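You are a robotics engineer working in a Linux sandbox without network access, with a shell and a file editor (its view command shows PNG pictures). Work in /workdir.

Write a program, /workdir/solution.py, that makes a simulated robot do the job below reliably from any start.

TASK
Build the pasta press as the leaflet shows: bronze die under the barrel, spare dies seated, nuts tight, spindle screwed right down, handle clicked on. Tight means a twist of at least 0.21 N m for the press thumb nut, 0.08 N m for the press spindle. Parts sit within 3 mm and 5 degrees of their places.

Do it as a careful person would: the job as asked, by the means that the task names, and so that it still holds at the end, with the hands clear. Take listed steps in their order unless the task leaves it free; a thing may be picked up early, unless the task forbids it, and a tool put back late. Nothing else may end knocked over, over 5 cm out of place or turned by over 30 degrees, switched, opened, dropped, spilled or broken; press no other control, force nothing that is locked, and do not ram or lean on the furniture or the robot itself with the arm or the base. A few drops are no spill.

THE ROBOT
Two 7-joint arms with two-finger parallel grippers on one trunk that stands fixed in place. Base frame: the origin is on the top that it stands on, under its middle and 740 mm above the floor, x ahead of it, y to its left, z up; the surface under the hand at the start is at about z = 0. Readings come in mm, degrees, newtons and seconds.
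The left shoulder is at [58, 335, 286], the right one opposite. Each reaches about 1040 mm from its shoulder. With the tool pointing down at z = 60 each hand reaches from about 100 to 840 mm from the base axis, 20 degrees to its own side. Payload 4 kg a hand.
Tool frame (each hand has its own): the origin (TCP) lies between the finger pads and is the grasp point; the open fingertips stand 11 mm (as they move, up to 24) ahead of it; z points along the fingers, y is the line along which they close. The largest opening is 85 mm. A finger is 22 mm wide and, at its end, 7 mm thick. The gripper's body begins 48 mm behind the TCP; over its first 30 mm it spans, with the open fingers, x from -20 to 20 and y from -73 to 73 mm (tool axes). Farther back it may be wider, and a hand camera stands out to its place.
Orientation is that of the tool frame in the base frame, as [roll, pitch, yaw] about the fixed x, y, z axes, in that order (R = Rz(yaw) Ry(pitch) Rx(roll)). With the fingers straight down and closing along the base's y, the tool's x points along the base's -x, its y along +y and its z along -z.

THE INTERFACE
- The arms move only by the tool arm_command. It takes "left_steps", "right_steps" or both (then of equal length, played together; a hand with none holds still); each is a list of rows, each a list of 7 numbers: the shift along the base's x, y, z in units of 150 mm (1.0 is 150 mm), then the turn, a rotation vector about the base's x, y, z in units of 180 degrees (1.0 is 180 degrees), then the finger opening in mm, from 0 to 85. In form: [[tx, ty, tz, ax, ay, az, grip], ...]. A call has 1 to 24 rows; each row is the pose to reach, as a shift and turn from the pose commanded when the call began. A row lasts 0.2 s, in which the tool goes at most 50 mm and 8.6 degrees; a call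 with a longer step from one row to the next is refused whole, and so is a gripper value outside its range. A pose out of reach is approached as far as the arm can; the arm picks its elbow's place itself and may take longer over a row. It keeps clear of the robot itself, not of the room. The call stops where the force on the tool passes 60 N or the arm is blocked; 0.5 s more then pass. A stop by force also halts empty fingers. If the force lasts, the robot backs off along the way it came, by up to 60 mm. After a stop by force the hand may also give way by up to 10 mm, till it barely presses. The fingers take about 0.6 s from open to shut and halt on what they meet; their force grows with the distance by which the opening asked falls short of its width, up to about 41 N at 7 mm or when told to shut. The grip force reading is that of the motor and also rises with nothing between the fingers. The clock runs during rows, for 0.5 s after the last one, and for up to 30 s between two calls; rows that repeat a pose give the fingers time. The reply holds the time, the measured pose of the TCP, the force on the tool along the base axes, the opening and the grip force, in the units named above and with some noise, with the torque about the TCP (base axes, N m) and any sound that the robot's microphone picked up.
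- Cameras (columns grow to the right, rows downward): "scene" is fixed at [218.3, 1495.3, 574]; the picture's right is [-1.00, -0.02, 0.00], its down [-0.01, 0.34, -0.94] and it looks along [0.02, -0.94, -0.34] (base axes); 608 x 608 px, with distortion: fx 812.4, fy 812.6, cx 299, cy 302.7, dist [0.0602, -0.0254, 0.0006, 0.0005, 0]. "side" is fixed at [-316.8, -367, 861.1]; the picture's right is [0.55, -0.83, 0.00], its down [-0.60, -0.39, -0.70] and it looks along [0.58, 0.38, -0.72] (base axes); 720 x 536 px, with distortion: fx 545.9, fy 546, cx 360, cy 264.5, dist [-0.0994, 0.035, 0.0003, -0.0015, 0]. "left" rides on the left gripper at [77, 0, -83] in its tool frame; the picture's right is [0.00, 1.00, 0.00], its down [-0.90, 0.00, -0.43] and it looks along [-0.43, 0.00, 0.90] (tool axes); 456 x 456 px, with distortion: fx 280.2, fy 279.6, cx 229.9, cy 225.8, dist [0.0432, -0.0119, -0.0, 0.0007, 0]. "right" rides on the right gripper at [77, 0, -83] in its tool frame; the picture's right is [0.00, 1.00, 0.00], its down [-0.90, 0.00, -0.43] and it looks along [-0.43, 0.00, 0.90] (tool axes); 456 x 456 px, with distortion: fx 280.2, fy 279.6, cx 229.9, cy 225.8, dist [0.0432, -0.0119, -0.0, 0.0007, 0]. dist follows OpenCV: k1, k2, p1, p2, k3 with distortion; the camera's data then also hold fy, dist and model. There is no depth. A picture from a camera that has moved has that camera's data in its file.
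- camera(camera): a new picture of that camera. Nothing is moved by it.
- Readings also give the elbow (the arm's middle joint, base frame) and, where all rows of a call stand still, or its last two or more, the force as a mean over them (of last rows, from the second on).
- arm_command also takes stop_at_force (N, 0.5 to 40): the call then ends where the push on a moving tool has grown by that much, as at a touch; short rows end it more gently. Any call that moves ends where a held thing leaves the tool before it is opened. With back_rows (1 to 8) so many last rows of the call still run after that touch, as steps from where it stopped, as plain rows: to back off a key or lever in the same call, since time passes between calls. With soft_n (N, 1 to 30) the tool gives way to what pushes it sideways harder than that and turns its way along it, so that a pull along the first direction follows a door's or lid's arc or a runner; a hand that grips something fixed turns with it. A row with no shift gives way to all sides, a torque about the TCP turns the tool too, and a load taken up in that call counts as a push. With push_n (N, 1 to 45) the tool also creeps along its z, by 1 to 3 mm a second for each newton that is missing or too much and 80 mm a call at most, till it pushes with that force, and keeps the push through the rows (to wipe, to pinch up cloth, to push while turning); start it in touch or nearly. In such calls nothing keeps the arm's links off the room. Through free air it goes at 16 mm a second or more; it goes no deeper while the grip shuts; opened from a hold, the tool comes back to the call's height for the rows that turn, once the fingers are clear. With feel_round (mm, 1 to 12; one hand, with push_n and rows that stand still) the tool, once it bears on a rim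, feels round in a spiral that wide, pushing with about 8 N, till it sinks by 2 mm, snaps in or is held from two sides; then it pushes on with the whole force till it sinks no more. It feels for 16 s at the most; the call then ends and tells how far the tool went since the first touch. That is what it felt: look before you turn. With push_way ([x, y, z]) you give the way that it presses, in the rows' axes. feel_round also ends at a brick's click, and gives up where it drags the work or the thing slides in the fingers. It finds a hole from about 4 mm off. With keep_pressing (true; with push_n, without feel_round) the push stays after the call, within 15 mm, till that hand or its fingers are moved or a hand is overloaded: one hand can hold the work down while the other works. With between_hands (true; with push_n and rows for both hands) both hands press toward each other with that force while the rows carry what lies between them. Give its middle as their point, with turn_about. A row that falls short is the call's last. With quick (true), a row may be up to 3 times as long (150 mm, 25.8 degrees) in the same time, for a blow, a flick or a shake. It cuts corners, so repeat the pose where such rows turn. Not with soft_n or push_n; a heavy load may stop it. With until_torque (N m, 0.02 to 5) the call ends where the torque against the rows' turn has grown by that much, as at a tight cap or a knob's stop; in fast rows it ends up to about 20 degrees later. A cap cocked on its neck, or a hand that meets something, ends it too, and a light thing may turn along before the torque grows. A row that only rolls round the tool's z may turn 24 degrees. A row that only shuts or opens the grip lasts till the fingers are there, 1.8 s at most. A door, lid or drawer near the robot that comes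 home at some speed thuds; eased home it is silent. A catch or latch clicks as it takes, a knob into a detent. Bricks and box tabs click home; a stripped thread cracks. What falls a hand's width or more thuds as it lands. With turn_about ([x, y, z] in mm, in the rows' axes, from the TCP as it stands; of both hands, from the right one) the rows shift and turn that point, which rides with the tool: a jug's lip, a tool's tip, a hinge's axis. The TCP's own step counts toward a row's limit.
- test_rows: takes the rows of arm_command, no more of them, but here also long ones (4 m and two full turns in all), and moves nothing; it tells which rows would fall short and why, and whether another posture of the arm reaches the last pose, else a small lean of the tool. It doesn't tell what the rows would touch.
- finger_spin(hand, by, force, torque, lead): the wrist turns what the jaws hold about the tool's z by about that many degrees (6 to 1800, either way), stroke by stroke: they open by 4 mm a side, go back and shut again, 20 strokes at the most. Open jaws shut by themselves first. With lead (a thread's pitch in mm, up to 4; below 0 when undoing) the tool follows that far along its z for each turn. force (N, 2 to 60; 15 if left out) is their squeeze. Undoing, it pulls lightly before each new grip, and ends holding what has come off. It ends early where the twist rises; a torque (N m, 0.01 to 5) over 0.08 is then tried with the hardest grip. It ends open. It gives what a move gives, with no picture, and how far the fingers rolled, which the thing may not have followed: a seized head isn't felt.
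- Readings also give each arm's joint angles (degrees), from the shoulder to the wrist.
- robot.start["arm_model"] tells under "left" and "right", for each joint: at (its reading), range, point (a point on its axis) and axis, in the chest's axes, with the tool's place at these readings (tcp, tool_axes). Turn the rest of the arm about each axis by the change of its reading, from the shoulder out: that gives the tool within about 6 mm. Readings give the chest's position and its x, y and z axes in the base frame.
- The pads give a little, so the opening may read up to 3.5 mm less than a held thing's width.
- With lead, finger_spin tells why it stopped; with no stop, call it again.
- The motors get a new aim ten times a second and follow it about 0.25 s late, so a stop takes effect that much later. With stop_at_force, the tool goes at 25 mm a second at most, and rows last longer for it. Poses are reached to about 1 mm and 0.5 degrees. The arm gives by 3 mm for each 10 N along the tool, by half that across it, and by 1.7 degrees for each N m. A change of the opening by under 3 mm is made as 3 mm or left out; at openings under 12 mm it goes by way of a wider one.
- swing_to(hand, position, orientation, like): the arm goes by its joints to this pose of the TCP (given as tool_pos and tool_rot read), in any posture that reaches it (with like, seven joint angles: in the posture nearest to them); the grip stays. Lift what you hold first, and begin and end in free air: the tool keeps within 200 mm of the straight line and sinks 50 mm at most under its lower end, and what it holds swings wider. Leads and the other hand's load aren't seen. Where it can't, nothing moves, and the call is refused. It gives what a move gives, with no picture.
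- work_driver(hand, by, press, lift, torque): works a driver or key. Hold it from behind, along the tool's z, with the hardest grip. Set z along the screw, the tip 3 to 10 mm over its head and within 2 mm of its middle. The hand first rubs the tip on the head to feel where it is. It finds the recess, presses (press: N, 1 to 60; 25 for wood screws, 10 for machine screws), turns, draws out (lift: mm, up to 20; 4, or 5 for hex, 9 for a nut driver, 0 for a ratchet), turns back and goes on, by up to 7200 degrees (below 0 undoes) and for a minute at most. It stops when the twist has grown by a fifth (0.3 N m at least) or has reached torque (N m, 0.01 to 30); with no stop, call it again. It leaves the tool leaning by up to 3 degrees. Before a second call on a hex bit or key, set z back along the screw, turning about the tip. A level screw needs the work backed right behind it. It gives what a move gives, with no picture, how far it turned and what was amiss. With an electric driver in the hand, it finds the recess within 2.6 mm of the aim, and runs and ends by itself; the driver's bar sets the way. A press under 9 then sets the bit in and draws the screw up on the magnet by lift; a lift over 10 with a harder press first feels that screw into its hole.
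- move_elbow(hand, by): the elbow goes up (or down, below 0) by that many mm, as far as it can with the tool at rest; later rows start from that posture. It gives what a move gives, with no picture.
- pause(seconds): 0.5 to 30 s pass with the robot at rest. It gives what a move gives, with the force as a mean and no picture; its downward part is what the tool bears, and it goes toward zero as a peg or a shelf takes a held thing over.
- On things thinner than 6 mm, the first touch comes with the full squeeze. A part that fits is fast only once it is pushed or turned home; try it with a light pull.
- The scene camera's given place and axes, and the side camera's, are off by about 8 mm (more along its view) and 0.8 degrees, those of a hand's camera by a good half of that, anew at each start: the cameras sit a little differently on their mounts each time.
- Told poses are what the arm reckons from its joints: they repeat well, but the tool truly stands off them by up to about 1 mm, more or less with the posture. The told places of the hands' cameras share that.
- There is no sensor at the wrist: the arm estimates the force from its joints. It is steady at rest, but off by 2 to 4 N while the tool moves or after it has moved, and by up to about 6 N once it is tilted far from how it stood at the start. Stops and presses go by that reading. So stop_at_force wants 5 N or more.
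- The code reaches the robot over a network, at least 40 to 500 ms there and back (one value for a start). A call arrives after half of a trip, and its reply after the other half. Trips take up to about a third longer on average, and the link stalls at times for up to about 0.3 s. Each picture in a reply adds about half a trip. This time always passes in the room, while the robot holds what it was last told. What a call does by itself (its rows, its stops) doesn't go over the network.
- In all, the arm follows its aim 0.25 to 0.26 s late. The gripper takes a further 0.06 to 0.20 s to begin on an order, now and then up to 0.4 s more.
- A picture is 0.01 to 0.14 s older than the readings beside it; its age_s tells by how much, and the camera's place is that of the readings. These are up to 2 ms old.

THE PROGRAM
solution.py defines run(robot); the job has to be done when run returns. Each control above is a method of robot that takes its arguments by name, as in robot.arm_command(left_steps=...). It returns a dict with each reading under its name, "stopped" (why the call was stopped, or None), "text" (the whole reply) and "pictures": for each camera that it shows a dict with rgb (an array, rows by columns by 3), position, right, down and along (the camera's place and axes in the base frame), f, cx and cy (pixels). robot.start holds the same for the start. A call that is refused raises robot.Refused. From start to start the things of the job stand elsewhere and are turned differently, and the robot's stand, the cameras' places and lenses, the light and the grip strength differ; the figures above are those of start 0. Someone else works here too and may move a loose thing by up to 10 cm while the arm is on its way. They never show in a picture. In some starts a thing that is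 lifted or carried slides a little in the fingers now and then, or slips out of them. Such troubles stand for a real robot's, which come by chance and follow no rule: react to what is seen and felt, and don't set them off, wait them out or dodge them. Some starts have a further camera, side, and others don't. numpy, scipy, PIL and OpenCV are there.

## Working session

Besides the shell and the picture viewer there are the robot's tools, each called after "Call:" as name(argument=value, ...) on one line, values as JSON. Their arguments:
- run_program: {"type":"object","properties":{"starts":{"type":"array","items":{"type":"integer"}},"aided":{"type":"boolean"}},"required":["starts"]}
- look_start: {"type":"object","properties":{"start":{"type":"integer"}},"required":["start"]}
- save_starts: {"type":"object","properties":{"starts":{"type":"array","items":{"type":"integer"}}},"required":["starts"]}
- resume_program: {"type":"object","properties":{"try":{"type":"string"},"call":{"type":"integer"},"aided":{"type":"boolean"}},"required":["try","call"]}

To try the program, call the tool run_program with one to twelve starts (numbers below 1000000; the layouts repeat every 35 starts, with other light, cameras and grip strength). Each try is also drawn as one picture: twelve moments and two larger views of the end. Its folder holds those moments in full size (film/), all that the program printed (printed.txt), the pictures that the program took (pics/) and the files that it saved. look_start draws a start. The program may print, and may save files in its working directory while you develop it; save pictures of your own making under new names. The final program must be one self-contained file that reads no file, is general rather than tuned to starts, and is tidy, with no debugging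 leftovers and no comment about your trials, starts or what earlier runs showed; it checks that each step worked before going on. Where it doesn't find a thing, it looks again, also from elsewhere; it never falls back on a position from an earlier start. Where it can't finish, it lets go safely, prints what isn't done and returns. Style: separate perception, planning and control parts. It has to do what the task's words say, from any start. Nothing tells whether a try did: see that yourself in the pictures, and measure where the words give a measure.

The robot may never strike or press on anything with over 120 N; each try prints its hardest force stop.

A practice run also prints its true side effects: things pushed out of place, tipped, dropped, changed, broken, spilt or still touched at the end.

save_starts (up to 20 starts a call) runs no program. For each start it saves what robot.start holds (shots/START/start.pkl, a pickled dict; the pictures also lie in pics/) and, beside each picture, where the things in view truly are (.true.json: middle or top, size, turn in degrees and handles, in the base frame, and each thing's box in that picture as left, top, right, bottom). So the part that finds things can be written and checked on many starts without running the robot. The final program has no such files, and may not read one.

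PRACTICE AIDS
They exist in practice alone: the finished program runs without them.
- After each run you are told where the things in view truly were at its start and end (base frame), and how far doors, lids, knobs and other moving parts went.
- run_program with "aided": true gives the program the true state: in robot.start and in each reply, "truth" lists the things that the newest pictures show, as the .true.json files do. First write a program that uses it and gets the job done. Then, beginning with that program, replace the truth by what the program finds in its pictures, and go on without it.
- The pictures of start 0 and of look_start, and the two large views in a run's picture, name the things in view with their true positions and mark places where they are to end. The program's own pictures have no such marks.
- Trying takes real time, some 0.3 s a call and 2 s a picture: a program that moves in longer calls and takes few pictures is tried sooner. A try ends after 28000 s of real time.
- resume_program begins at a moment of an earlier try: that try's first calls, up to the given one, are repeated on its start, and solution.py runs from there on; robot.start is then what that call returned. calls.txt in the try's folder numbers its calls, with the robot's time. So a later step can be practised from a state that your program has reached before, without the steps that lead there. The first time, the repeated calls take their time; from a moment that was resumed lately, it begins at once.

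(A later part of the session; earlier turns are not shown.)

```bash
cd /workdir; cat src/20_models.py src/70_scout.py; cat dev/t49.py
```

```text
# ======================================================================================
# What the kit, its surroundings and the hand look like
# ======================================================================================

SLAB = 16.0                     # top of the base's slab
ROD_TOP = 220.0
ROD_X, ROD_Y = 72.0, 25.0       # the rods in the base's frame; the press's axis lies between
SEAT_X, SEAT_Y = 49.0, -42.0    # the seats of the spare dies
RACK_TOP = 10.0                 # top of the board on whose pegs some parts may stand
ALONG_X = turn(Y * 90)


def turned_part(corners, bores=()):
    """A round part by the (radius, z) corners of its profile, from below, and the mouths of its bores."""
    solids = [cone((lower, upper), low, high)
              for (lower, low), (upper, high) in zip(corners, corners[1:]) if high > low]
    return Shape(solids, [ring(*corner) for corner in (*corners, *bores)])


def cross_piece(half_width, solids, edges):
    holes = [ring(4.7, z, shift(side * ROD_X)) for side in (-1, 1) for z in (0, 12)]
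    return Shape([box((-88, 88), (-half_width, half_width), (0, 12))] + solids,
                 [rectangle(88, half_width, z) for z in (0, 12)] + holes + edges)


def base_shape():
    rods = [cylinder(4, SLAB, ROD_TOP, shift(side * ROD_X, ROD_Y)) for side in (-1, 1)]
    slab = [box((-102, 102), (-69, 69), (0, SLAB - 2)), box((-100, 100), (-67, 67), (0, SLAB))]
    return Shape(slab + rods, [rectangle(102, 69, z, corner=5) for z in (0, SLAB - 2)])


def dish_shape():
    corners = [cylinder(8, 0, 24, shift(45 * a, 20 * b)) for a in (-1, 1) for b in (-1, 1)]
    edges = [rectangle(53, 28, 24, corner=8), rectangle(50, 25, 24, corner=6), rectangle(53, 28, 0, corner=8)]
    return Shape([box((-45, 45), (-28, 28), (0, 24)), box((-53, 53), (-20, 20), (0, 24))] + corners, edges)


def handle_shape():
    solids = [cylinder(14, 0, 27), cone((14, 12), 27, 30)]
    edges = [ring(6.5, 0), ring(14, 0), ring(14, 27), ring(12, 30)]
    for axis in (planar(0, 0, 21.5, yaw) @ ALONG_X for yaw in (0, 180)):
        solids += [cone((6.9, 9), 10, 72, axis), cone((9, 6), 72, 76, axis)]
        edges += [ring(9, 72, axis), ring(6, 76, axis)]
    return Shape(solids, edges)


def rack_shape():
    """The wooden rack, from the middle between its two outer pegs toward the spindle's cup."""
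    pegs = [cylinder(4, 10, 36, shift(x)) for x in (-137.5, -82.5, -27.5, 27.5)]
    return Shape([box((-165, 112), (-27, 27), (0, 10)), cylinder(15, 10, 40, shift(84.5))] + pegs,
                 [line((-160, y, 10), (107, y, 10)) for y in (-27, 27)])


def leaflet_shape():
    """The tent card, from the middle of its front edge; x points away from the robot."""
    slope = shift(z=4) @ turn(Y * -61)
    corners = carry(slope, [(0, -210, 0), (0, 210, 0), (297, 210, 0), (297, -210, 0)])
    face = Solid(False, (148.5, 210, 1), slope @ shift(148.5, 0, -1))
    under = [box((0.56 * z + 3, 205 - 0.2 * z), (-205, 205), (0, z)) for z in (20, 80, 150, 240)]
    return Shape([face] + under, [line(corners[i - 1], corners[i], 10) for i in range(4)], spacing=10)


DIE = turned_part([(19, 0), (20, 1), (20, 14), (19, 15)])
SHAPES = {
    "base": base_shape(),
    "white die": DIE,
    "red die": DIE,
    "bronze die": DIE,
    "dish": dish_shape(),
    "short column": turned_part([(10, 0), (10, 62)], [(5.2, 0), (5.2, 62)]),
    "long column": turned_part([(8, 0), (8, 100)], [(5.2, 0), (5.2, 100)]),
    "die plate": cross_piece(28, [], [ring(20.6, 12), ring(15.5, 0)]),
    "barrel": turned_part([(27, 0), (27, 10), (23, 10), (23, 64)], [(19, 64), (20.6, 0)]),
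    "piston": turned_part([(18, 0), (18, 15), (9, 15), (9, 74), (8, 75)]),
    "bridge": cross_piece(18, [cylinder(15, 12, 22)], [ring(15, 22), ring(15, 12)]),
    "nut": turned_part([(8, 0), (8, 5), (14, 5), (14, 15)], [(4, 15), (4, 0)]),
    "spindle": turned_part([(7, 0), (7, 66), (14, 66), (14, 82), (5.5, 82), (5.5, 96)]),
    "handle": handle_shape(),
    "rack": rack_shape(),
    "leaflet": leaflet_shape(),
}


class Part(Body):
    def __init__(self, kind, pose):
        super().__init__(SHAPES[kind], pose)
        self.kind = kind
        self.rest = None        # the way in which it rests while it is loose
        self.score = 0.0        # how well it matched when it was sought on the table
        self.step = None        # the step by which it was put on the press

    @property
    def fitted(self):
        return self.step is not None


def merged(parts):
    """Parts as one body, in the frame of the first."""
    solids, edges = [], []
    for part in parts:
        offset = inverse(parts[0].pose) @ part.pose
        points, tangents = part.shape.edges
        solids += [Solid(solid.round, solid.half, offset @ solid.pose, solid.flare)
                   for solid in part.shape.solids]
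        edges.append((carry(offset, points), tangents @ offset[:3, :3].T))
    return Body(Shape(solids, edges, spacing=15), parts[0].pose)


def fingertip(opening):
    """How far the fingertips stand ahead of the TCP; they swing on 57 mm links."""
    return 24.2 - 57.15 + np.sqrt(57.15 ** 2 - (opening / 2 - 6) ** 2)


def strut(start, end, half_across, half_thick):
    """A bar between two points that lie in the tool's x-z or y-z plane."""
    start, end = np.array(start, float), np.array(end, float)
    pose = shift(*(start + end) / 2) @ turn(swing_between(Z, unit(end - start)))
    half = (half_across, half_thick) if start[0] == end[0] else (half_thick, half_across)
    return Solid(False, (*half, np.linalg.norm(end - start) / 2), pose)


def both_fingers(opening, half_width, across, behind):
    """A box on each finger: from its pad outward, and from its tip backward."""
    return [box((-half_width, half_width), side * (opening / 2 + np.array(across)),
                fingertip(opening) - np.array(behind)) for side in (-1, 1)]


def tip_solids(opening):
    return both_fingers(opening, 11, (0, 7), (0, 38)) + both_fingers(opening, 8, (7, 14), (6, 44))


def linkage_solids(opening):
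    half, tip = opening / 2, fingertip(opening)
    solids = both_fingers(opening, 14, (2, 33), (41, 56))
    for side in (-1, 1):
        solids += [strut((0, side * (half + 7), tip - 40), (0, side * 12.7, -82), 19.5, 7),
                   strut((0, side * (half + 26), tip - 48),
                         (0, side * (58 + 0.1 * opening), -64 - 0.33 * opening), 9, 8)]
    return solids + [box((-16, 16), (-28, 28), (-62, -48)), box((-16, 16), (-44, 44), (-100, -62))]


WRIST_AND_CAMERA = [cylinder(39, -150, -100), cylinder(42, -260, -150),
                    box((-58, -31), (-17, 17), (-123, -82)),
                    Solid(False, (14, 14, 14), shift(82, 0, -99.5) @ turn(Y * -25.4)),
                    strut((36, 0, -123), (72, 0, -106), 6, 5),
                    box((30, 87), (-34, 34), (-172, -140)), box((30, 76), (-47, 47), (-172, -140))]


class Hand:
    """The hand's shapes in the tool's frame, at one opening."""

    def __init__(self, opening):
        tips, linkage = tip_solids(opening), linkage_solids(opening)
        self.tips = Shape(tips)
        self.fingers = Shape(tips + linkage)
        self.upper = Shape(linkage + WRIST_AND_CAMERA)
        self.whole = Shape(tips + linkage + WRIST_AND_CAMERA)


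_hands = functools.cache(Hand)


def hand(opening):
    return _hands(round(opening))


FOOT = Shape([cylinder(48, 0, 220), cylinder(74, 220, 340)], spacing=12)
UPPER_ARM = Shape([cylinder(52, 0, 421), cylinder(70, 370, 470)], spacing=20)
FOREARM = Shape([cylinder(52, 0, 365)], spacing=20)
WRIST = Shape([cylinder(50, -355, -260)], spacing=20)
TRUNK = Body(Shape([cylinder(44, 0, 70), box((-110, 55), (-30, 30), (70, 110)),
                    cylinder(26, 0, 800, shift(z=90) @ turn(Y * -20))], spacing=12), np.eye(4))


# ======================================================================================
# Control: looking round
# ======================================================================================

CEILING = Body(Shape([box((120, 760), (-800, 800), (234, 235))], spacing=25), np.eye(4))


class Scout:
    """Takes the hand cameras where they are needed to keep the scene up to date."""

    def __init__(self, crew):
        self.crew, self.scene = crew, crew.scene

    def view(self, arm, target, away, yaw, spread=90):
        """A view of a point on the table from so far away, turned about that way, if one can be had."""
        options = sorted(itertools.product(np.linspace(-spread, spread, 7), (0, 12, -12, 24, -24, 36)),
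                         key=lambda option: abs(option[0]) + 2 * abs(option[1]))
        inward = unit(np.array([400, arm.kinematics.shoulder[1] / 2]) - target)
        self.crew.engage(arm)
        poses = [viewpoint(arm.camera, (*target + step * inward, 0), away + back, yaw + more, lean)
                 for step, back in ((0, 0), (0, 60), (90, 0), (0, 130)) for more, lean in options]
        return [self.crew.look(arm)] if self.crew.travel(arm, poses, room=20.0) else []

    def sweep(self, yaw=0):
        """Views that cover the whole table."""
        views = []
        for arm, lanes in ((self.crew.left, (1040, 770)), (self.crew.right, (500, 230))):
            for x, lane in ((490, 0), (190, 0), (190, 1), (490, 1)):
                views += self.view(arm, np.array([x, self.scene.right_wall + lanes[lane]]), 420, yaw)
        return views

    def circle(self, arm, target, yaws, away=380):
        out = heading(target[:2] - arm.kinematics.shoulder[:2])
        return [view for yaw in yaws for view in self.view(arm, target[:2], away, out + yaw, spread=20)]

    def survey(self):
        """Find the walls and all parts, and calibrate the cameras on the way."""
        crew, scene = self.crew, self.scene
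        views = [crew.view(arm, crew.link.robot.start["pictures"][arm.name]) for arm in crew.arms]
        scene.unknown = [CEILING]
        scene.find_walls(views)
        for yaw in (0, 90, -90):
            views += self.sweep(yaw)
            scene.find_walls(views)
            scene.find_large(views)
            if not scene.lacks(("leaflet", "base")):
                break
        if not scene.one("base"):
            raise Trouble("the base of the press is not to be seen")
        for arm in (crew.right, crew.left):
            views += self.circle(arm, scene.one("base").middle, (-135, -45, 45, 135))
        scene.calibrate(views)
        scene.find_small(scene.table(views))
        print("survey", scene.lacks(LOOSE_KINDS))  # dev
        if scene.lacks(LOOSE_KINDS):
            scene.find_small(scene.table(views + self.sweep(90)))
            print("survey again", scene.lacks(LOOSE_KINDS))  # dev
        scene.unknown = []
        crew.rest(crew.left)

    def inspect(self, part):
        """Look at a part from close by and from several sides; False if it isn't there."""
        views = []
        for arm in sorted(self.crew.arms, key=lambda arm: arm not in self.crew.working):
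            if len(views) < 3:
                views += self.circle(arm, part.middle, (-110, 0, 110, 180), away=230)
        return len(views) < 2 or self.scene.find_anew(part, views)

    def update(self, views, least, step):
        self.scene.forget_missing(views)
        for _ in range(3):
            if all([self.inspect(part) for part in self.scene.find_lacking(views, least, step)]):
                break

    def look_again(self, arm, spot, step):
        """Look round a spot where something has changed, and over the whole table if need be."""
        self.scene.unknown = []
        views = self.circle(arm, spot, (-70, 0, 70))
        self.update(views, 2 * LIKELY, step)
        for yaw in (0, 90):
            if self.scene.lacks([step.kind]):
                views += self.sweep(yaw)
                self.update(views, LIKELY, step)
exec(open('/workdir/dev/surv2.py').read().split("if __name__==")[0])
RUN='038_start140'
with contextlib.redirect_stdout(io.StringIO()): b,views=survey(RUN)
sc=b.scene; base=sc.one('base'); sc.parts=[base,sc.one('leaflet')]
for st in STEPS[:-1]:
    p=Part(st.kind,base.pose@st.place); p.step=st; sc.parts.append(p)
V=lambda *ns:[view_of(b,glob.glob(f'/workdir/runs/{RUN}/pics/{n}_*.png')[0]) for n in ns]
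def tell(p): print('   handle',p.middle.round(1),'rest',rests('handle').index(p.rest),'x',p.pose[:3,0].round(2),'z',p.pose[:3,2].round(2),'low',p.points[:,2].min().round(1))
rows=[]
for far,near in (((883,886,889),(892,896,900,903)),((918,921,924),(927,930,933,936)),((951,954,957),(960,963,966,969)),((984,987,990),(993,996,999,1002))):
    sc.parts=[p for p in sc.parts if p.kind!='handle']; vs=V(*far); sc.follow_press(vs)
    (p,)=sc.find_lacking(vs,LIKELY,STEPS[-1]); tell(p); vs=V(*near); sc.find_anew(p,vs); p=sc.one('handle'); tell(p)
    rows.append(np.hstack([zoom(v,[p],p.middle,95,2) for v in vs]))
for ns in ((1007,),(1050,),(1063,1066,1070),(1076,),(1089,1092,1095)):
    print(ns,sc.confirm(p,V(*ns))); tell(p)
Image.fromarray(np.vstack(rows)).save('/workdir/view/a.png')
```

```bash
cd /workdir; cat src/55_transfer.py
```

```text
# ======================================================================================
# Planning: the leaflet's steps, grips, and ways straight down to a part or its place
# ======================================================================================

class Fastening:
    """How a part that comes to rest `proud` of its place is brought home.

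    It is screwed down to a torque or, with no pitch, pushed till it snaps; `top` is the level
    of the face on which the fingertips can feel and push it.
    """

    def __init__(self, proud, top, pitch=0.0, torque=0.0):
        self.proud, self.top, self.pitch, self.torque = proud, top, pitch, torque


class Step:
    """Where a part goes in the base's frame, and the part (`mate`) that guides it there.

    It meets its mate `entry` above its place, and is let go `slide` above it.
    """

    def __init__(self, kind, at, mate, entry, slide=0.0, fastening=None):
        self.kind, self.place, self.mate, self.entry = kind, shift(*at), mate, entry
        self.slide, self.fastening = slide, fastening
        self.proud = fastening.proud if fastening else 0.0


def on_rods(kind, level, xs=(-ROD_X, ROD_X), **more):
    return [Step(kind, (x, ROD_Y, level), "base", ROD_TOP - level, **more) for x in xs]


PLATE_TOP = SLAB + 62 + 12
DIE_FLOOR = PLATE_TOP - 5
BRIDGE_TOP = PLATE_TOP + 100 + 12
PISTON_TOP = DIE_FLOOR + 15 + 75
STEPS = [
    Step("white die", (-SEAT_X, SEAT_Y, SLAB), "base", 4),
    Step("red die", (SEAT_X, SEAT_Y, SLAB), "base", 4),
    Step("dish", (0, ROD_Y, SLAB), "base", 4),
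    *on_rods("short column", SLAB),
    *on_rods("die plate", SLAB + 62, [0], slide=16),
    Step("bronze die", (0, ROD_Y, DIE_FLOOR), "die plate", 5),
    Step("barrel", (0, ROD_Y, PLATE_TOP), "bronze die", 10),
    Step("piston", (0, ROD_Y, DIE_FLOOR + 15), "barrel", PLATE_TOP + 64 - DIE_FLOOR - 15),
    *on_rods("long column", PLATE_TOP),
    *on_rods("bridge", BRIDGE_TOP - 12, [0]),
    *on_rods("nut", BRIDGE_TOP, fastening=Fastening(7.5, 15, pitch=1.25, torque=0.35)),
    Step("spindle", (0, ROD_Y, PISTON_TOP), "bridge", BRIDGE_TOP + 10 - PISTON_TOP,
         fastening=Fastening(20.4, 82, pitch=4.0, torque=0.16)),
    Step("handle", (0, ROD_Y, PISTON_TOP + 82), "spindle", 14, fastening=Fastening(2.0, 30)),
]


class Grip:
    """The tool's pose in a part's frame: `point` lies between the pads, `depth` behind the tips."""

    def __init__(self, width, point, depth=0.0, lean=0.0, yaw=0.0, play=14.0, cost=0.0):
        self.width, self.opening, self.cost = width, width + play, cost
        self.pose = tool_pose(point, yaw, lean) @ shift(z=depth - fingertip(width))

    def holding(self, pose):
        """This grip with the part at another pose in the tool's frame."""
        grip = copy.copy(self)
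        grip.pose = inverse(pose)
        return grip


def leaning_grips(width, height, leans, depths):
    """Grips across a round part, either way round; the deeper and the less they lean, the better."""
    return [Grip(width, Z * height, depth, side * lean,
                 cost=lean / 15 + (side < 0) + (depths[0] - depth) / 2)
            for lean in leans for side in (1, -1) for depth in depths]


def bar_grips(width, leans):
    """Grips across the middle of a flat part, the fingertips' low corners just clear of the table."""
    return [Grip(width, Z * (2.5 + 11 * np.sin(np.radians(lean))), 0, side * lean, cost=lean / 15)
            for lean in leans for side in (1, -1)]


SIDEWAYS = (40, 50, 65, 80, 90)
SLIGHTLY = (15, 28, 40)
GRIPS = {
    **dict.fromkeys(DIES, [Grip(40, Z * 6)]),
    "dish": [Grip(3, (-11, side * 26.5, 9), lean=-5, play=17) for side in (1, -1)],
    "short column": leaning_grips(20, 48, SIDEWAYS, (12, 6, 1)),
    "die plate": [Grip(56, (24, 0, 4.5), lean=-2)],
    "barrel": [Grip(46, Z * 38)],
    "piston": [Grip(18, Z * 58)],
    "long column": [Grip(16, Z * 78)],
    "bridge": [Grip(36, Z * 3)],
    "nut": [Grip(28, Z * 3)],
    "spindle": [Grip(28, Z * 66)] + leaning_grips(28, 75, SIDEWAYS, (10, 6, 3)),
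    "handle": [Grip(28, Z * 8)],
}
# Further grips, which only serve to stand a part up or to put it where there is more room.
SHIFTING_GRIPS = {
    **dict.fromkeys(DIES, leaning_grips(40, 10, SLIGHTLY, (4, 1))),
    "dish": [Grip(56, Z * 12, 3, lean, cost=abs(lean) / 15) for lean in (0, 20, -20, 35, -35)],
    "short column": [Grip(20, Z * 40)] + leaning_grips(20, 48, SLIGHTLY[:2], (10,)),
    "die plate": bar_grips(56, (5, 20, 35, 48)),
    "barrel": leaning_grips(46, 46, SLIGHTLY + SIDEWAYS[1:], (12, 6)),
    "piston": leaning_grips(18, 48, SLIGHTLY + SIDEWAYS[1:], (10, 5, 0)),
    "long column": leaning_grips(16, 80, SLIGHTLY + SIDEWAYS[1:], (6, 0, -2)),
    "bridge": bar_grips(36, (20, 35, 48)),
    "nut": leaning_grips(28, 10, SLIGHTLY, (4, 1)),
    "spindle": [],
    "handle": leaning_grips(28, 18, SLIGHTLY, (8,)),
}


def end_grips(lies, width, out, *heights):
    """Grips on a part that lies in a pose, so far out from its middle and at heights over the table."""
    grips = [Grip(width, (side * out, 0, height + rise), 0, way * lean, 90 - 90 * side, cost=lean / 15)
             for height in heights for lean, rise in ((0, 0), (18, 0), (35, 4.5))
             for way in ((1, -1) if lean else (1,)) for side in (1, -1)]
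    return [grip.holding(inverse(grip.pose) @ lies) for grip in grips]


# Grips on an overturned part that leave room for the other hand to take it the right way up.
TURNING_GRIPS = {
    **dict.fromkeys(DIES, end_grips(lying("red die", 20, 20), 40, 0, 13)),
    "dish": end_grips(upended("dish"), 56, 33, 12) + end_grips(on_edge("dish", 12), 24, 33, 34),
    "short column": end_grips(lying("short column", 10, 10), 20, 16, 4),
    "die plate": end_grips(upended("die plate"), 56, 35, 5) + end_grips(on_edge("die plate", 6), 12, 35, 34),
    "barrel": end_grips(upended("barrel"), 54, 0, 52) + end_grips(lying("barrel", 27.5, 23), 46, 10, 18),
    "piston": end_grips(lying("piston", 19.9, 8.9), 18, 8, 8),
    "long column": end_grips(lying("long column", 8, 8), 16, 10, 2.5),
    "bridge": end_grips(upended("bridge"), 36, 42, 8) + end_grips(on_edge("bridge", 6), 12, 45, 14),
    "nut": end_grips(upended("nut"), 28, 0, 2, 5) + end_grips(lying("nut", 14, 14), 28, 2, 8),
    "spindle": end_grips(lying("spindle", 7, 17), 14, 10, 4),
    "handle": end_grips(upended("handle"), 16, 42, 2, 5) + end_grips(on_edge("handle", 21.5), 16, 45, 6, 9),
}
BARS = ("dish", "die plate", "bridge", "handle")


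def twins(kind):
    """The poses that leave a part looking the same."""
    turns = [turn(Z * yaw) for yaw in range(0, 360, 180 if kind in BARS else 15)]
    return turns + [upended(kind) @ pose for pose in turns if "column" in kind or kind in DIES]


PICK_RISE = 70.0    # of the hover above a part
PLACE_RISE = 45.0   # of the hover above the entry of a place
SLIDE = 30.0        # how far a part may slide down between the fingers
DRAW = 45.0         # how far a part is drawn out of a tight spot
SHUT = Grip(0, Z * 30, play=0)


class Reach:
    """A straight way to a tool pose: from `top`, taken in `posture`, by way of a hover."""

    def __init__(self, tool, hover, posture, merit=0.0):
        self.tool, self.posture, self.merit = tool, posture, merit
        self.top = self.hover = hover
        self.back = unit(hover[:3, 3] - tool[:3, 3])


class Reacher:
    """Finds the ways straight down on which one arm takes or leaves a part."""

    def __init__(self, kinematics, obstacles, kind):
        self.kinematics, self.obstacles, self.kind = kinematics, obstacles, kind

    def room(self, grip, tool, heights):
        """How good the room round the hand is at heights above a pose; None if it is too little."""
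        opened, tips, upper = hand(grip.opening), 6.0, 12.0
        for height in heights:
            tips = self.obstacles.clearance(opened.tips, raised(tool, height), tips)
            upper = self.obstacles.clearance(opened.upper, raised(tool, height), upper)
            if tips < 1.0 or upper < 3.0:
                return None
        return tips + upper

    def postures(self, start, poses):
        path = self.kinematics.follow(start, poses)
        if path is not None and self.obstacles.limb_clearance(self.kinematics.limbs(path)[1]) > LIMB_ROOM:
            return path
        return None

    def heighten(self, reach, grip):
        """Begin a reach above everything that comes near the hand or the part on their way up."""
        load = SHAPES[self.kind], inverse(grip.pose)
        router, tight = Router(self.kinematics, self.obstacles, grip.opening, load), False
        for height in range(0, 260, 20):
            top = raised(reach.hover, height)
            was_tight, tight = tight, router.clearance(top, MARGIN) < MARGIN
            if tight and not self.room(grip, top, [0]):
                return
            if was_tight and not tight:
                path = self.postures(reach.posture, straight(reach.top, top, 30))
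                if path is None:
                    return
                reach.top, reach.posture = top, path[-1]

    def rolls(self, grip, tool, stroke):
        """The poses of a roll by a stroke; None if the hand lacks the room for it."""
        poses = [tool @ turn(Z * angle) for angle in np.linspace(0, stroke, stroke // 10 + 1)[1:]]
        roomy = all(self.obstacles.clearance(hand(grip.opening).upper, pose, 16) >= 16 for pose in poses)
        return poses if roomy else None

    def best(self, grip, tools, rise, stroke=0):
        """The reach to one of the tool poses with the most room and the least strain, or None."""
        tools = [tool for tool in tools if carry(tool, hand(grip.width).whole.hull)[:, 2].min() > 1.2]
        hovers, options = [raised(tool, rise) for tool in tools], []
        for twist in TWISTS if tools else ():
            low, high = np.split(self.kinematics.postures(tools + hovers, twist), 2)
            strain = self.kinematics.strain(low) + self.kinematics.strain(high) + abs(twist) / 12
            options += [(strain[i], i, high[i]) for i in np.nonzero(np.abs(low - high).max(axis=1) < 70)[0]]
        best, rooms = None, {}
        for strain, i, posture in sorted(options, key=lambda option: option[0]):
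            if best and best.merit > 17 - strain:
                break
            if i not in rooms:
                rooms[i] = self.room(grip, tools[i], np.linspace(0, rise, 2 + int(rise / 18)))
            if not rooms[i] or (best and rooms[i] - strain <= best.merit):
                continue
            down, roll = [hovers[i]] + straight(hovers[i], tools[i], 30), self.rolls(grip, tools[i], stroke)
            if roll is not None and self.postures(posture, down + roll) is not None:
                best = Reach(tools[i], hovers[i], posture, rooms[i] - strain)
        if best:
            self.heighten(best, grip)
        return best

    def to_part(self, grip, pose):
        """The reach to the part as it lies, or is to lie, on the table."""
        tools = [pose @ twin @ grip.pose for twin in twins(self.kind)]
        tools = [tool for tool in tools if abs(tool[2, 1]) < 0.3 and tool[2, 2] < -0.4]
        most_level = min((abs(tool[2, 1]) for tool in tools), default=0)
        return self.best(grip, [tool for tool in tools if abs(tool[2, 1]) < most_level + 0.1], PICK_RISE)

    def to_place(self, grip, step, base, stroke=0):
        place = raised(base.pose @ step.place, step.slide)
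        tools = [place @ twin @ grip.pose for twin in twins(self.kind) if twin[2, 2] > 0]
        return self.best(grip, tools, step.entry - step.slide + PLACE_RISE, stroke)

    def along_tool(self, tool):
        """The reach to a tool pose in free air, along the tool's own z."""
        hover = tool @ shift(z=-PICK_RISE)
        for twist in TWISTS:
            (posture,) = self.kinematics.postures([hover], twist)
            if not np.isnan(posture[0]) and self.postures(posture, straight(hover, tool, 30)) is not None:
                return Reach(tool, hover, posture)
        return None

    def to_top(self, part):
        """The reach that sets the shut fingertips on the top of a part, near its middle."""
        points = part.points
        points = points[points[:, 2] > points[:, 2].max() - 2]
        top = points[np.linalg.norm(points - part.middle, axis=1).argmin()]
        tools = [Grip(0, top, lean=lean, yaw=yaw).pose for lean in (0, 25) for yaw in range(0, 360, 30)]
        return self.best(SHUT, tools, PICK_RISE)

    def way_out(self, part, reach, goal):
        """The shift by which the fingertips can draw a part farthest into the open, or None."""
        def room(offset):
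            return self.obstacles.clearance(part.shape, moved(part.pose, offset), 30)

        options = []
        for angle in range(0, 360, 20):
            offset = carry(turn(Z * angle), DRAW * X)
            tools = straight(reach.tool, moved(reach.tool, offset))
            if min(room(offset * share) for share in (0.25, 0.5, 1)) > min(room(0 * offset) - 1, 3) and \
                    all(self.room(SHUT, tool, [0, 35, 70]) for tool in tools) and \
                    self.postures(reach.posture, straight(reach.top, reach.tool, 30) + tools) is not None:
                options.append((room(offset) - np.linalg.norm(part.middle + offset - goal) / 4, offset))
        return max(options, key=lambda option: option[0])[1] if options else None


def laid_rest(kind):
    """The way in which a part is put down."""
    return RESTS[kind][0]


def free_spots(scene, part, shoulder):
    """Other poses on the open table at which an arm may leave a part, roomy and near ones first."""
    grid = level_grid(np.arange(200, 600, 20), np.arange(scene.right_wall + 150, 500, 20), 0).reshape(-1, 3)
    from_feet = np.hypot(grid[:, 0] - shoulder[0], np.abs(grid[:, 1]) - abs(shoulder[1]))
    from_arm, away = (np.linalg.norm(grid[:, :2] - point[:2], axis=1) for point in (shoulder, part.middle))
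    fair = (from_feet > 310) & (from_arm < 700) & (away > 50)
    grid, away, rest = grid[fair], away[fair], laid_rest(part.kind)
    others = spatial.cKDTree(np.vstack([body.points[:, :2] for body in scene.bodies if body is not part]))
    poses = [turn(Z * yaw) @ rest.pose for yaw in range(0, rest.turns, 60)]
    outlines = [np.unique(carry(pose, part.shape.points)[:, :2].round(-1), axis=0) for pose in poses]
    rooms = np.array([others.query(grid[:, None, :2] + outline, distance_upper_bound=80)[0].min(axis=1)
                      for outline in outlines]).clip(0, 80)
    chosen = []
    for index in np.argsort(away / 15 - rooms.max(axis=0)):
        if len(chosen) < 6 and all(np.linalg.norm(grid[index] - grid[other]) > 80 for other in chosen):
            chosen.append(index)
    return [moved(poses[i], grid[index]) for index in chosen
            for i in np.argsort(-rooms[:, index]) if rooms[i, index] > 15]


def counter_grips(kind, pose, width):
    """How a second hand can take a part from the first: grips, and its tool in the first's frame."""
    first, options = hand(width).whole, []
    for grip, twin in itertools.product(GRIPS[kind][:2], twins(kind)):
        tool = pose @ twin @ grip.pose
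        if tool[2, 2] < 0.4:
            way = [(grip.width, 0)] + [(grip.opening, back) for back in (0, 20, 45)]
            gap = min(first.distance(carry(tool @ shift(z=-back), hand(opening).whole.points)).min()
                      for opening, back in way)
            options.append((gap, grip, tool))
    return [option[1:] for option in sorted(options, key=lambda option: -option[0])[:4] if option[0] > 2]


def meeting_poses(giver, taker, counters):
    """Level tool poses for one arm at which the other can meet it, the easiest first.

    The arms are given by their routers, the other's tool by its poses in the first one's frame.
    """
    across = unit(taker.kinematics.shoulder - giver.kinematics.shoulder)
    spots = itertools.product((300, 380, 460), (-130, 0, 130), (250, 340, 430, 500), (-25, 0, 25))
    tools = [planar(*spot) @ turn(swing_between(Z, across)) @ turn(Z * roll)
             for spot in spots for roll in range(0, 360, 45)]
    cost = giver.kinematics.strain(giver.kinematics.postures(tools)) + [tool[2, 3] / 50 for tool in tools]
    options = []
    for counter in counters:
        postures = taker.kinematics.postures([tool @ counter @ shift(z=-PICK_RISE / 2) for tool in tools])
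        options += [option for option in zip(cost + taker.kinematics.strain(postures), tools, postures)
                    if np.isfinite(option[0])]
    options.sort(key=lambda option: option[0])
    roomy = (tool for _, tool, posture in options if taker.roomy(posture) and giver.clearance(tool, 30) >= 30)
    return list(itertools.islice(roomy, 12))
```

```bash
cd /workdir; cat runs/038_start140/printed.txt | tail -40; cat src/65_crew.py; cat src/60_control.py; cat dev/ed.py
```

```text
bronze die: the fingers missed the bronze die
handle: the handle has slipped out of the fingers
handle: no hand could take the handle as it lay
handle: no hand could take the handle as it lay
handle: no hand could take the handle as it lay
handle: the other hand missed the handle
handle: the fingers missed the handle
handle: the fingers missed the handle
handle: no hand could take the handle as it lay
handle: the fingers missed the handle
handle: the handle is not where it was
Stopped: the handle could not be fitted
Not done: handle


class Crew:
    """Both arms, and their ways through the scene.  One works while the other rests."""

    def __init__(self, robot, scene):
        self.link, self.scene = Link(robot), scene
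        self.arms = self.left, self.right = Arm(self.link, "left"), Arm(self.link, "right")
        self.working = set(self.arms)

    def other(self, arm):
        return self.left if arm is self.right else self.right

    def view(self, arm, picture):
        robot = [Body(hand(arm.gap).fingers, arm.pose), TRUNK]
        return View(picture, arm.mount, robot + arm.bodies()[:2] + self.other(arm).bodies())

    def look(self, arm):
        self.link.call("pause", seconds=0.5)
        view = self.view(arm, self.link.call("camera", camera=arm.name)["pictures"][arm.name])
        if arm.part:
            arm.part.pose = arm.pose @ arm.hold.pose
        DEV.snap(self, arm, view)  # dev
        return view

    def obstacles(self, arm, without=(), other_joints=None):
        robot = [body.points for body in (TRUNK, *self.other(arm).bodies(other_joints))]
        return Obstacles(self.scene, np.concatenate(robot), arm.bodies()[0].points, (*without, arm.part))

    def router(self, arm):
        load = (arm.part.shape, arm.hold.pose) if arm.part else None
        return Router(arm.kinematics, self.obstacles(arm), arm.gap, load, arm.trail)

    def engage(self, arm):
        if self.other(arm) in self.working and not self.other(arm).hold:
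            self.rest(self.other(arm))
        self.working.add(arm)

    def swing(self, arm, router, posture, goal):
        """Swing to a posture; where the arm refuses a route, try another."""
        for attempt in range(4):
            way = next(itertools.islice(router.routes(arm.joints, posture), attempt, None), None)
            if not way:
                break
            if all(arm.swing(joints) for joints in way[:-1]) and arm.swing(posture, goal):
                return True
        return False

    def reacher(self, arm, part):
        return Reacher(arm.kinematics, self.obstacles(arm, [part], self.other(arm).home), part.kind)

    def has_way(self, arm, opening, reach):
        """Whether an empty hand will be able to get to a reach, with the other arm at rest."""
        obstacles = self.obstacles(arm, (), self.other(arm).home)
        return any(Router(arm.kinematics, obstacles, opening, None, arm.trail).routes(arm.joints, reach.posture))

    def hover(self, arm, reach):
        self.engage(arm)
        if not self.swing(arm, self.router(arm), reach.posture, reach.top):
            raise Trouble(f"the {arm.name} arm finds no way")
        arm.reach = reach
        if reach.top is not reach.hover and arm.move(reach.hover, step=15)["stopped"]:
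            raise Trouble(f"the {arm.name} hand was stopped")

    def withdraw(self, arm):
        """Go straight back to where the hand's reach began."""
        if arm.reach:
            back = arm.reach.back * (arm.reach.back @ (arm.reach.top - arm.aim)[:3, 3])
            stopped = arm.move(moved(arm.aim, back), step=12)["stopped"]
            if stopped:
                raise Trouble(f"the {arm.name} hand was stopped on its way back: {stopped}")
            arm.reach = None

    def travel(self, arm, goals, room):
        """Swing to the first of the tool poses that has room and a clear way, if there is one."""
        router = self.router(arm)
        return any(self.swing(arm, router, posture, goals[index])
                   for index, posture in itertools.islice(router.stances(goals, room), 4))

    def rest(self, arm):
        """Tuck an arm in beside its own foot, as far outward as the room allows."""
        side = 1 if arm is self.left else -1
        shoulder, hanging = shift(*arm.kinematics.shoulder[:2]), tool_pose(-355 * Z, 0)
        poses = [shoulder @ planar(0, 0, 685, side * angle) @ shift(out) @ turn(-Y * lift) @ hanging
                 for lift in (arm.lift, 0) for out in (230, 300) for angle in range(60, -21, -10)]
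        if not self.travel(arm, poses, room=20.0):
            raise Trouble(f"the {arm.name} arm finds no way to its rest")
        arm.home = arm.joints
        self.working.discard(arm)

    def make_room(self, parts):
        """Lift the resting hands that hang near parts; whether there were any."""
        def near(arm, part):
            return np.linalg.norm(arm.kinematics.forward(arm.home)[0][0, :2, 3] - part.middle[:2]) < 250

        arms = [arm for arm in self.arms if not arm.lift and any(near(arm, part) for part in parts)]
        for arm in arms:
            arm.lift = 75.0
            self.rest(arm)
        return bool(arms)


# ======================================================================================
# Control: the arms
# ======================================================================================

class Trouble(Exception):
    """A step that did not work out."""


class Refusal(Trouble):
    """A call that the robot refused."""


def pose_from_reading(position, angles):
    pose = shift(*position)
    pose[:3, :3] = Rotation.from_euler("xyz", angles, degrees=True).as_matrix()
    return pose


OVERTRAVEL = 7.0     # beyond an expected touch, so that the arm's give builds up a clear force


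def floats(values):
    return [float(value) for value in values]


class Link:
    """The robot, with its newest readings and the number of things that were heard to snap on."""

    def __init__(self, robot):
        self.robot = robot
        self.readings = dict(robot.start)
        self.snaps = 0

    def call(self, control, **arguments):
        try:
            reply = getattr(self.robot, control)(**arguments)
        except self.robot.Refused as refusal:
            raise Refusal(f"{control} was refused: {refusal}") from refusal
        self.readings.update(reply)
        heard = " ".join(line for line in reply["text"].splitlines() if line.startswith("heard"))
        self.snaps += ("snap" in heard or "click" in heard) - ("pop" in heard)
        return reply


class Arm:
    """One arm: its readings, its commanded pose (`aim`) and the moves that it can make."""

    def __init__(self, link, name):
        self.link, self.name = link, name
        start = link.robot.start
        chest = shift(*start["chest position"])
        chest[:3, :3] = Rotation.from_matrix(np.array(start["chest axes"]).T).as_matrix()
        self.kinematics = Kinematics(start["arm_model"][name], chest)
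        self.aim = self.pose
        self.opening = min(85.0, self.gap)
        self.mount = Mount(start["pictures"][name])
        self.camera = inverse(self.pose) @ View(start["pictures"][name], self.mount, []).told
        self.home = None        # the posture in which it rests
        self.lift = 0.0         # how far its hand is then lifted from hanging down
        self.trail = []         # the postures that it has swung from, the latest first
        self.reach = None       # the way straight down that the hand is on
        self.grasp = None       # the grip that the fingers are set for
        self.hold = None        # what they hold, and how
        self.source = None      # the reach by which they took it, and its pose there

    @property
    def part(self):
        return self.hold and self.hold.part

    def reading(self, name):
        return np.array(self.link.readings[f"{self.name}_{name}"], float)

    @property
    def pose(self):
        return pose_from_reading(self.reading("tool_pos"), self.reading("tool_rot"))

    @property
    def joints(self):
        return self.reading("joint angles")

    @property
    def gap(self):
        return float(self.reading("finger_gap"))

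    @property
    def holding(self):
        """Whether the fingers are shut on something as wide as their grip."""
        return self.opening == 0 and max(0.8, self.grasp.width - 5) < self.gap < self.grasp.width + 4

    def bodies(self, joints=None):
        """The foot, the limbs and the hand, now or in another posture."""
        tool = self.pose if joints is None else self.kinematics.forward(joints)[0][0]
        return self.kinematics.bodies(self.joints if joints is None else joints) + \
            [Body(hand(self.gap).whole, tool)]

    def rows(self, poses):
        return [floats([*(pose[:3, 3] - self.aim[:3, 3]) / 150,
                        *turn_of(pose @ inverse(self.aim)) / 180, self.opening]) for pose in poses]

    def check_hold(self):
        if self.hold and not self.holding:
            raise Trouble(f"the {self.part.kind} has slipped out of the fingers")

    def run(self, poses, **options):
        """Go through poses, a row each; the last reply tells whether that was stopped."""
        for first in range(0, len(poses), 24):
            batch = poses[first:first + 24]
            reply = self.link.call("arm_command", **{f"{self.name}_steps": self.rows(batch)}, **options)
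            self.aim = batch[-1]
            if reply["stopped"] or "push_n" in options or not alike(self.aim, self.pose, 8, 3):
                self.aim = self.pose
            self.check_hold()
            if reply["stopped"]:
                break
        return reply

    def move(self, goal, step=30.0, **options):
        return self.run(straight(self.aim, goal, step, 7.5), **options)

    def roll(self, angle):
        """Roll about the tool's z."""
        self.run(straight(self.aim, self.aim @ turn(Z * angle), angle=22))

    def settle(self, goal, within=0.3):
        """Go to a pose and make up for what the arm stands off it."""
        self.move(goal, step=15)
        for _ in range(3):
            pose = self.pose
            if alike(goal, pose, within, within / 2):
                return
            self.move(goal @ inverse(pose) @ self.aim)
        if not alike(goal, self.pose, 2, 2):
            raise Trouble(f"the {self.name} hand doesn't get to its pose")

    def lower(self, depths, back=Z):
        """Go straight down, a row for each depth; tells whether something was met on the way.

        The force reading wanders, so a stop well before the end counts only if it comes again.
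        """
        poses, last = [moved(self.aim, -back * depth) for depth in depths], np.inf
        while self.run(poses, stop_at_force=6)["stopped"]:
            left = [back @ (self.pose - pose)[:3, 3] for pose in poses]
            if left[-1] < OVERTRAVEL + 3 or left[-1] > last - 2:
                return True
            print("    early stop", round(left[-1], 1))  # dev
            poses, last = [pose for pose, ahead in zip(poses, left) if ahead > 0.5], left[-1]
        return False

    def push(self, force, rows=8, **options):
        self.run([self.aim] * rows, push_n=force, push_way=[0, 0, -1], **options)

    def spin(self, angle, fastening):
        """One stroke of screwing: how far the fingers rolled, and whether the torque was reached."""
        reply = self.link.call("finger_spin", hand=self.name, by=float(angle),
                               torque=fastening.torque, lead=fastening.pitch * float(np.sign(angle)))
        self.aim = self.pose
        return abs(reply["fingers rolled"]), "torque asked" in (reply["stopped"] or "")

    def grip(self, opening):
        self.opening = float(np.clip(opening, 0, 85))
        return self.run([self.aim])

    def swing(self, joints, goal=None, splits=2):
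        """Go by the joints to a posture, in parts if need be; False if the arm refuses to."""
        goal = self.kinematics.forward(joints)[0][0] if goal is None else goal
        with warnings.catch_warnings():
            warnings.filterwarnings("ignore", "Gimbal lock")
            angles = Rotation.from_matrix(goal[:3, :3]).as_euler("xyz", degrees=True)
        start = self.joints
        try:
            reply = self.link.call("swing_to", hand=self.name, position=floats(goal[:3, 3]),
                                   orientation=floats(angles), like=floats(joints))
        except Refusal:
            return splits > 0 and self.swing((start + joints) / 2, None, splits - 1) and \
                self.swing(joints, goal, splits - 1)
        self.trail = [start] + self.trail[:3]
        self.aim = goal if distance(goal, self.pose) < 3 else self.pose
        self.check_hold()
        if reply["stopped"]:
            raise Trouble(f"the {self.name} arm was stopped on its way: {reply['stopped']}")
        return True
def sub(p,old,new,cnt=1):
    s=open(p).read(); assert old in s,(p,old); open(p,'w').write(s.replace(old,new,cnt))
def between(p,a,b,new):
    s=open(p).read(); i=s.index(a); j=s.index(b,i) if b else len(s); open(p,'w').write(s[:i]+new+s[j:])
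```

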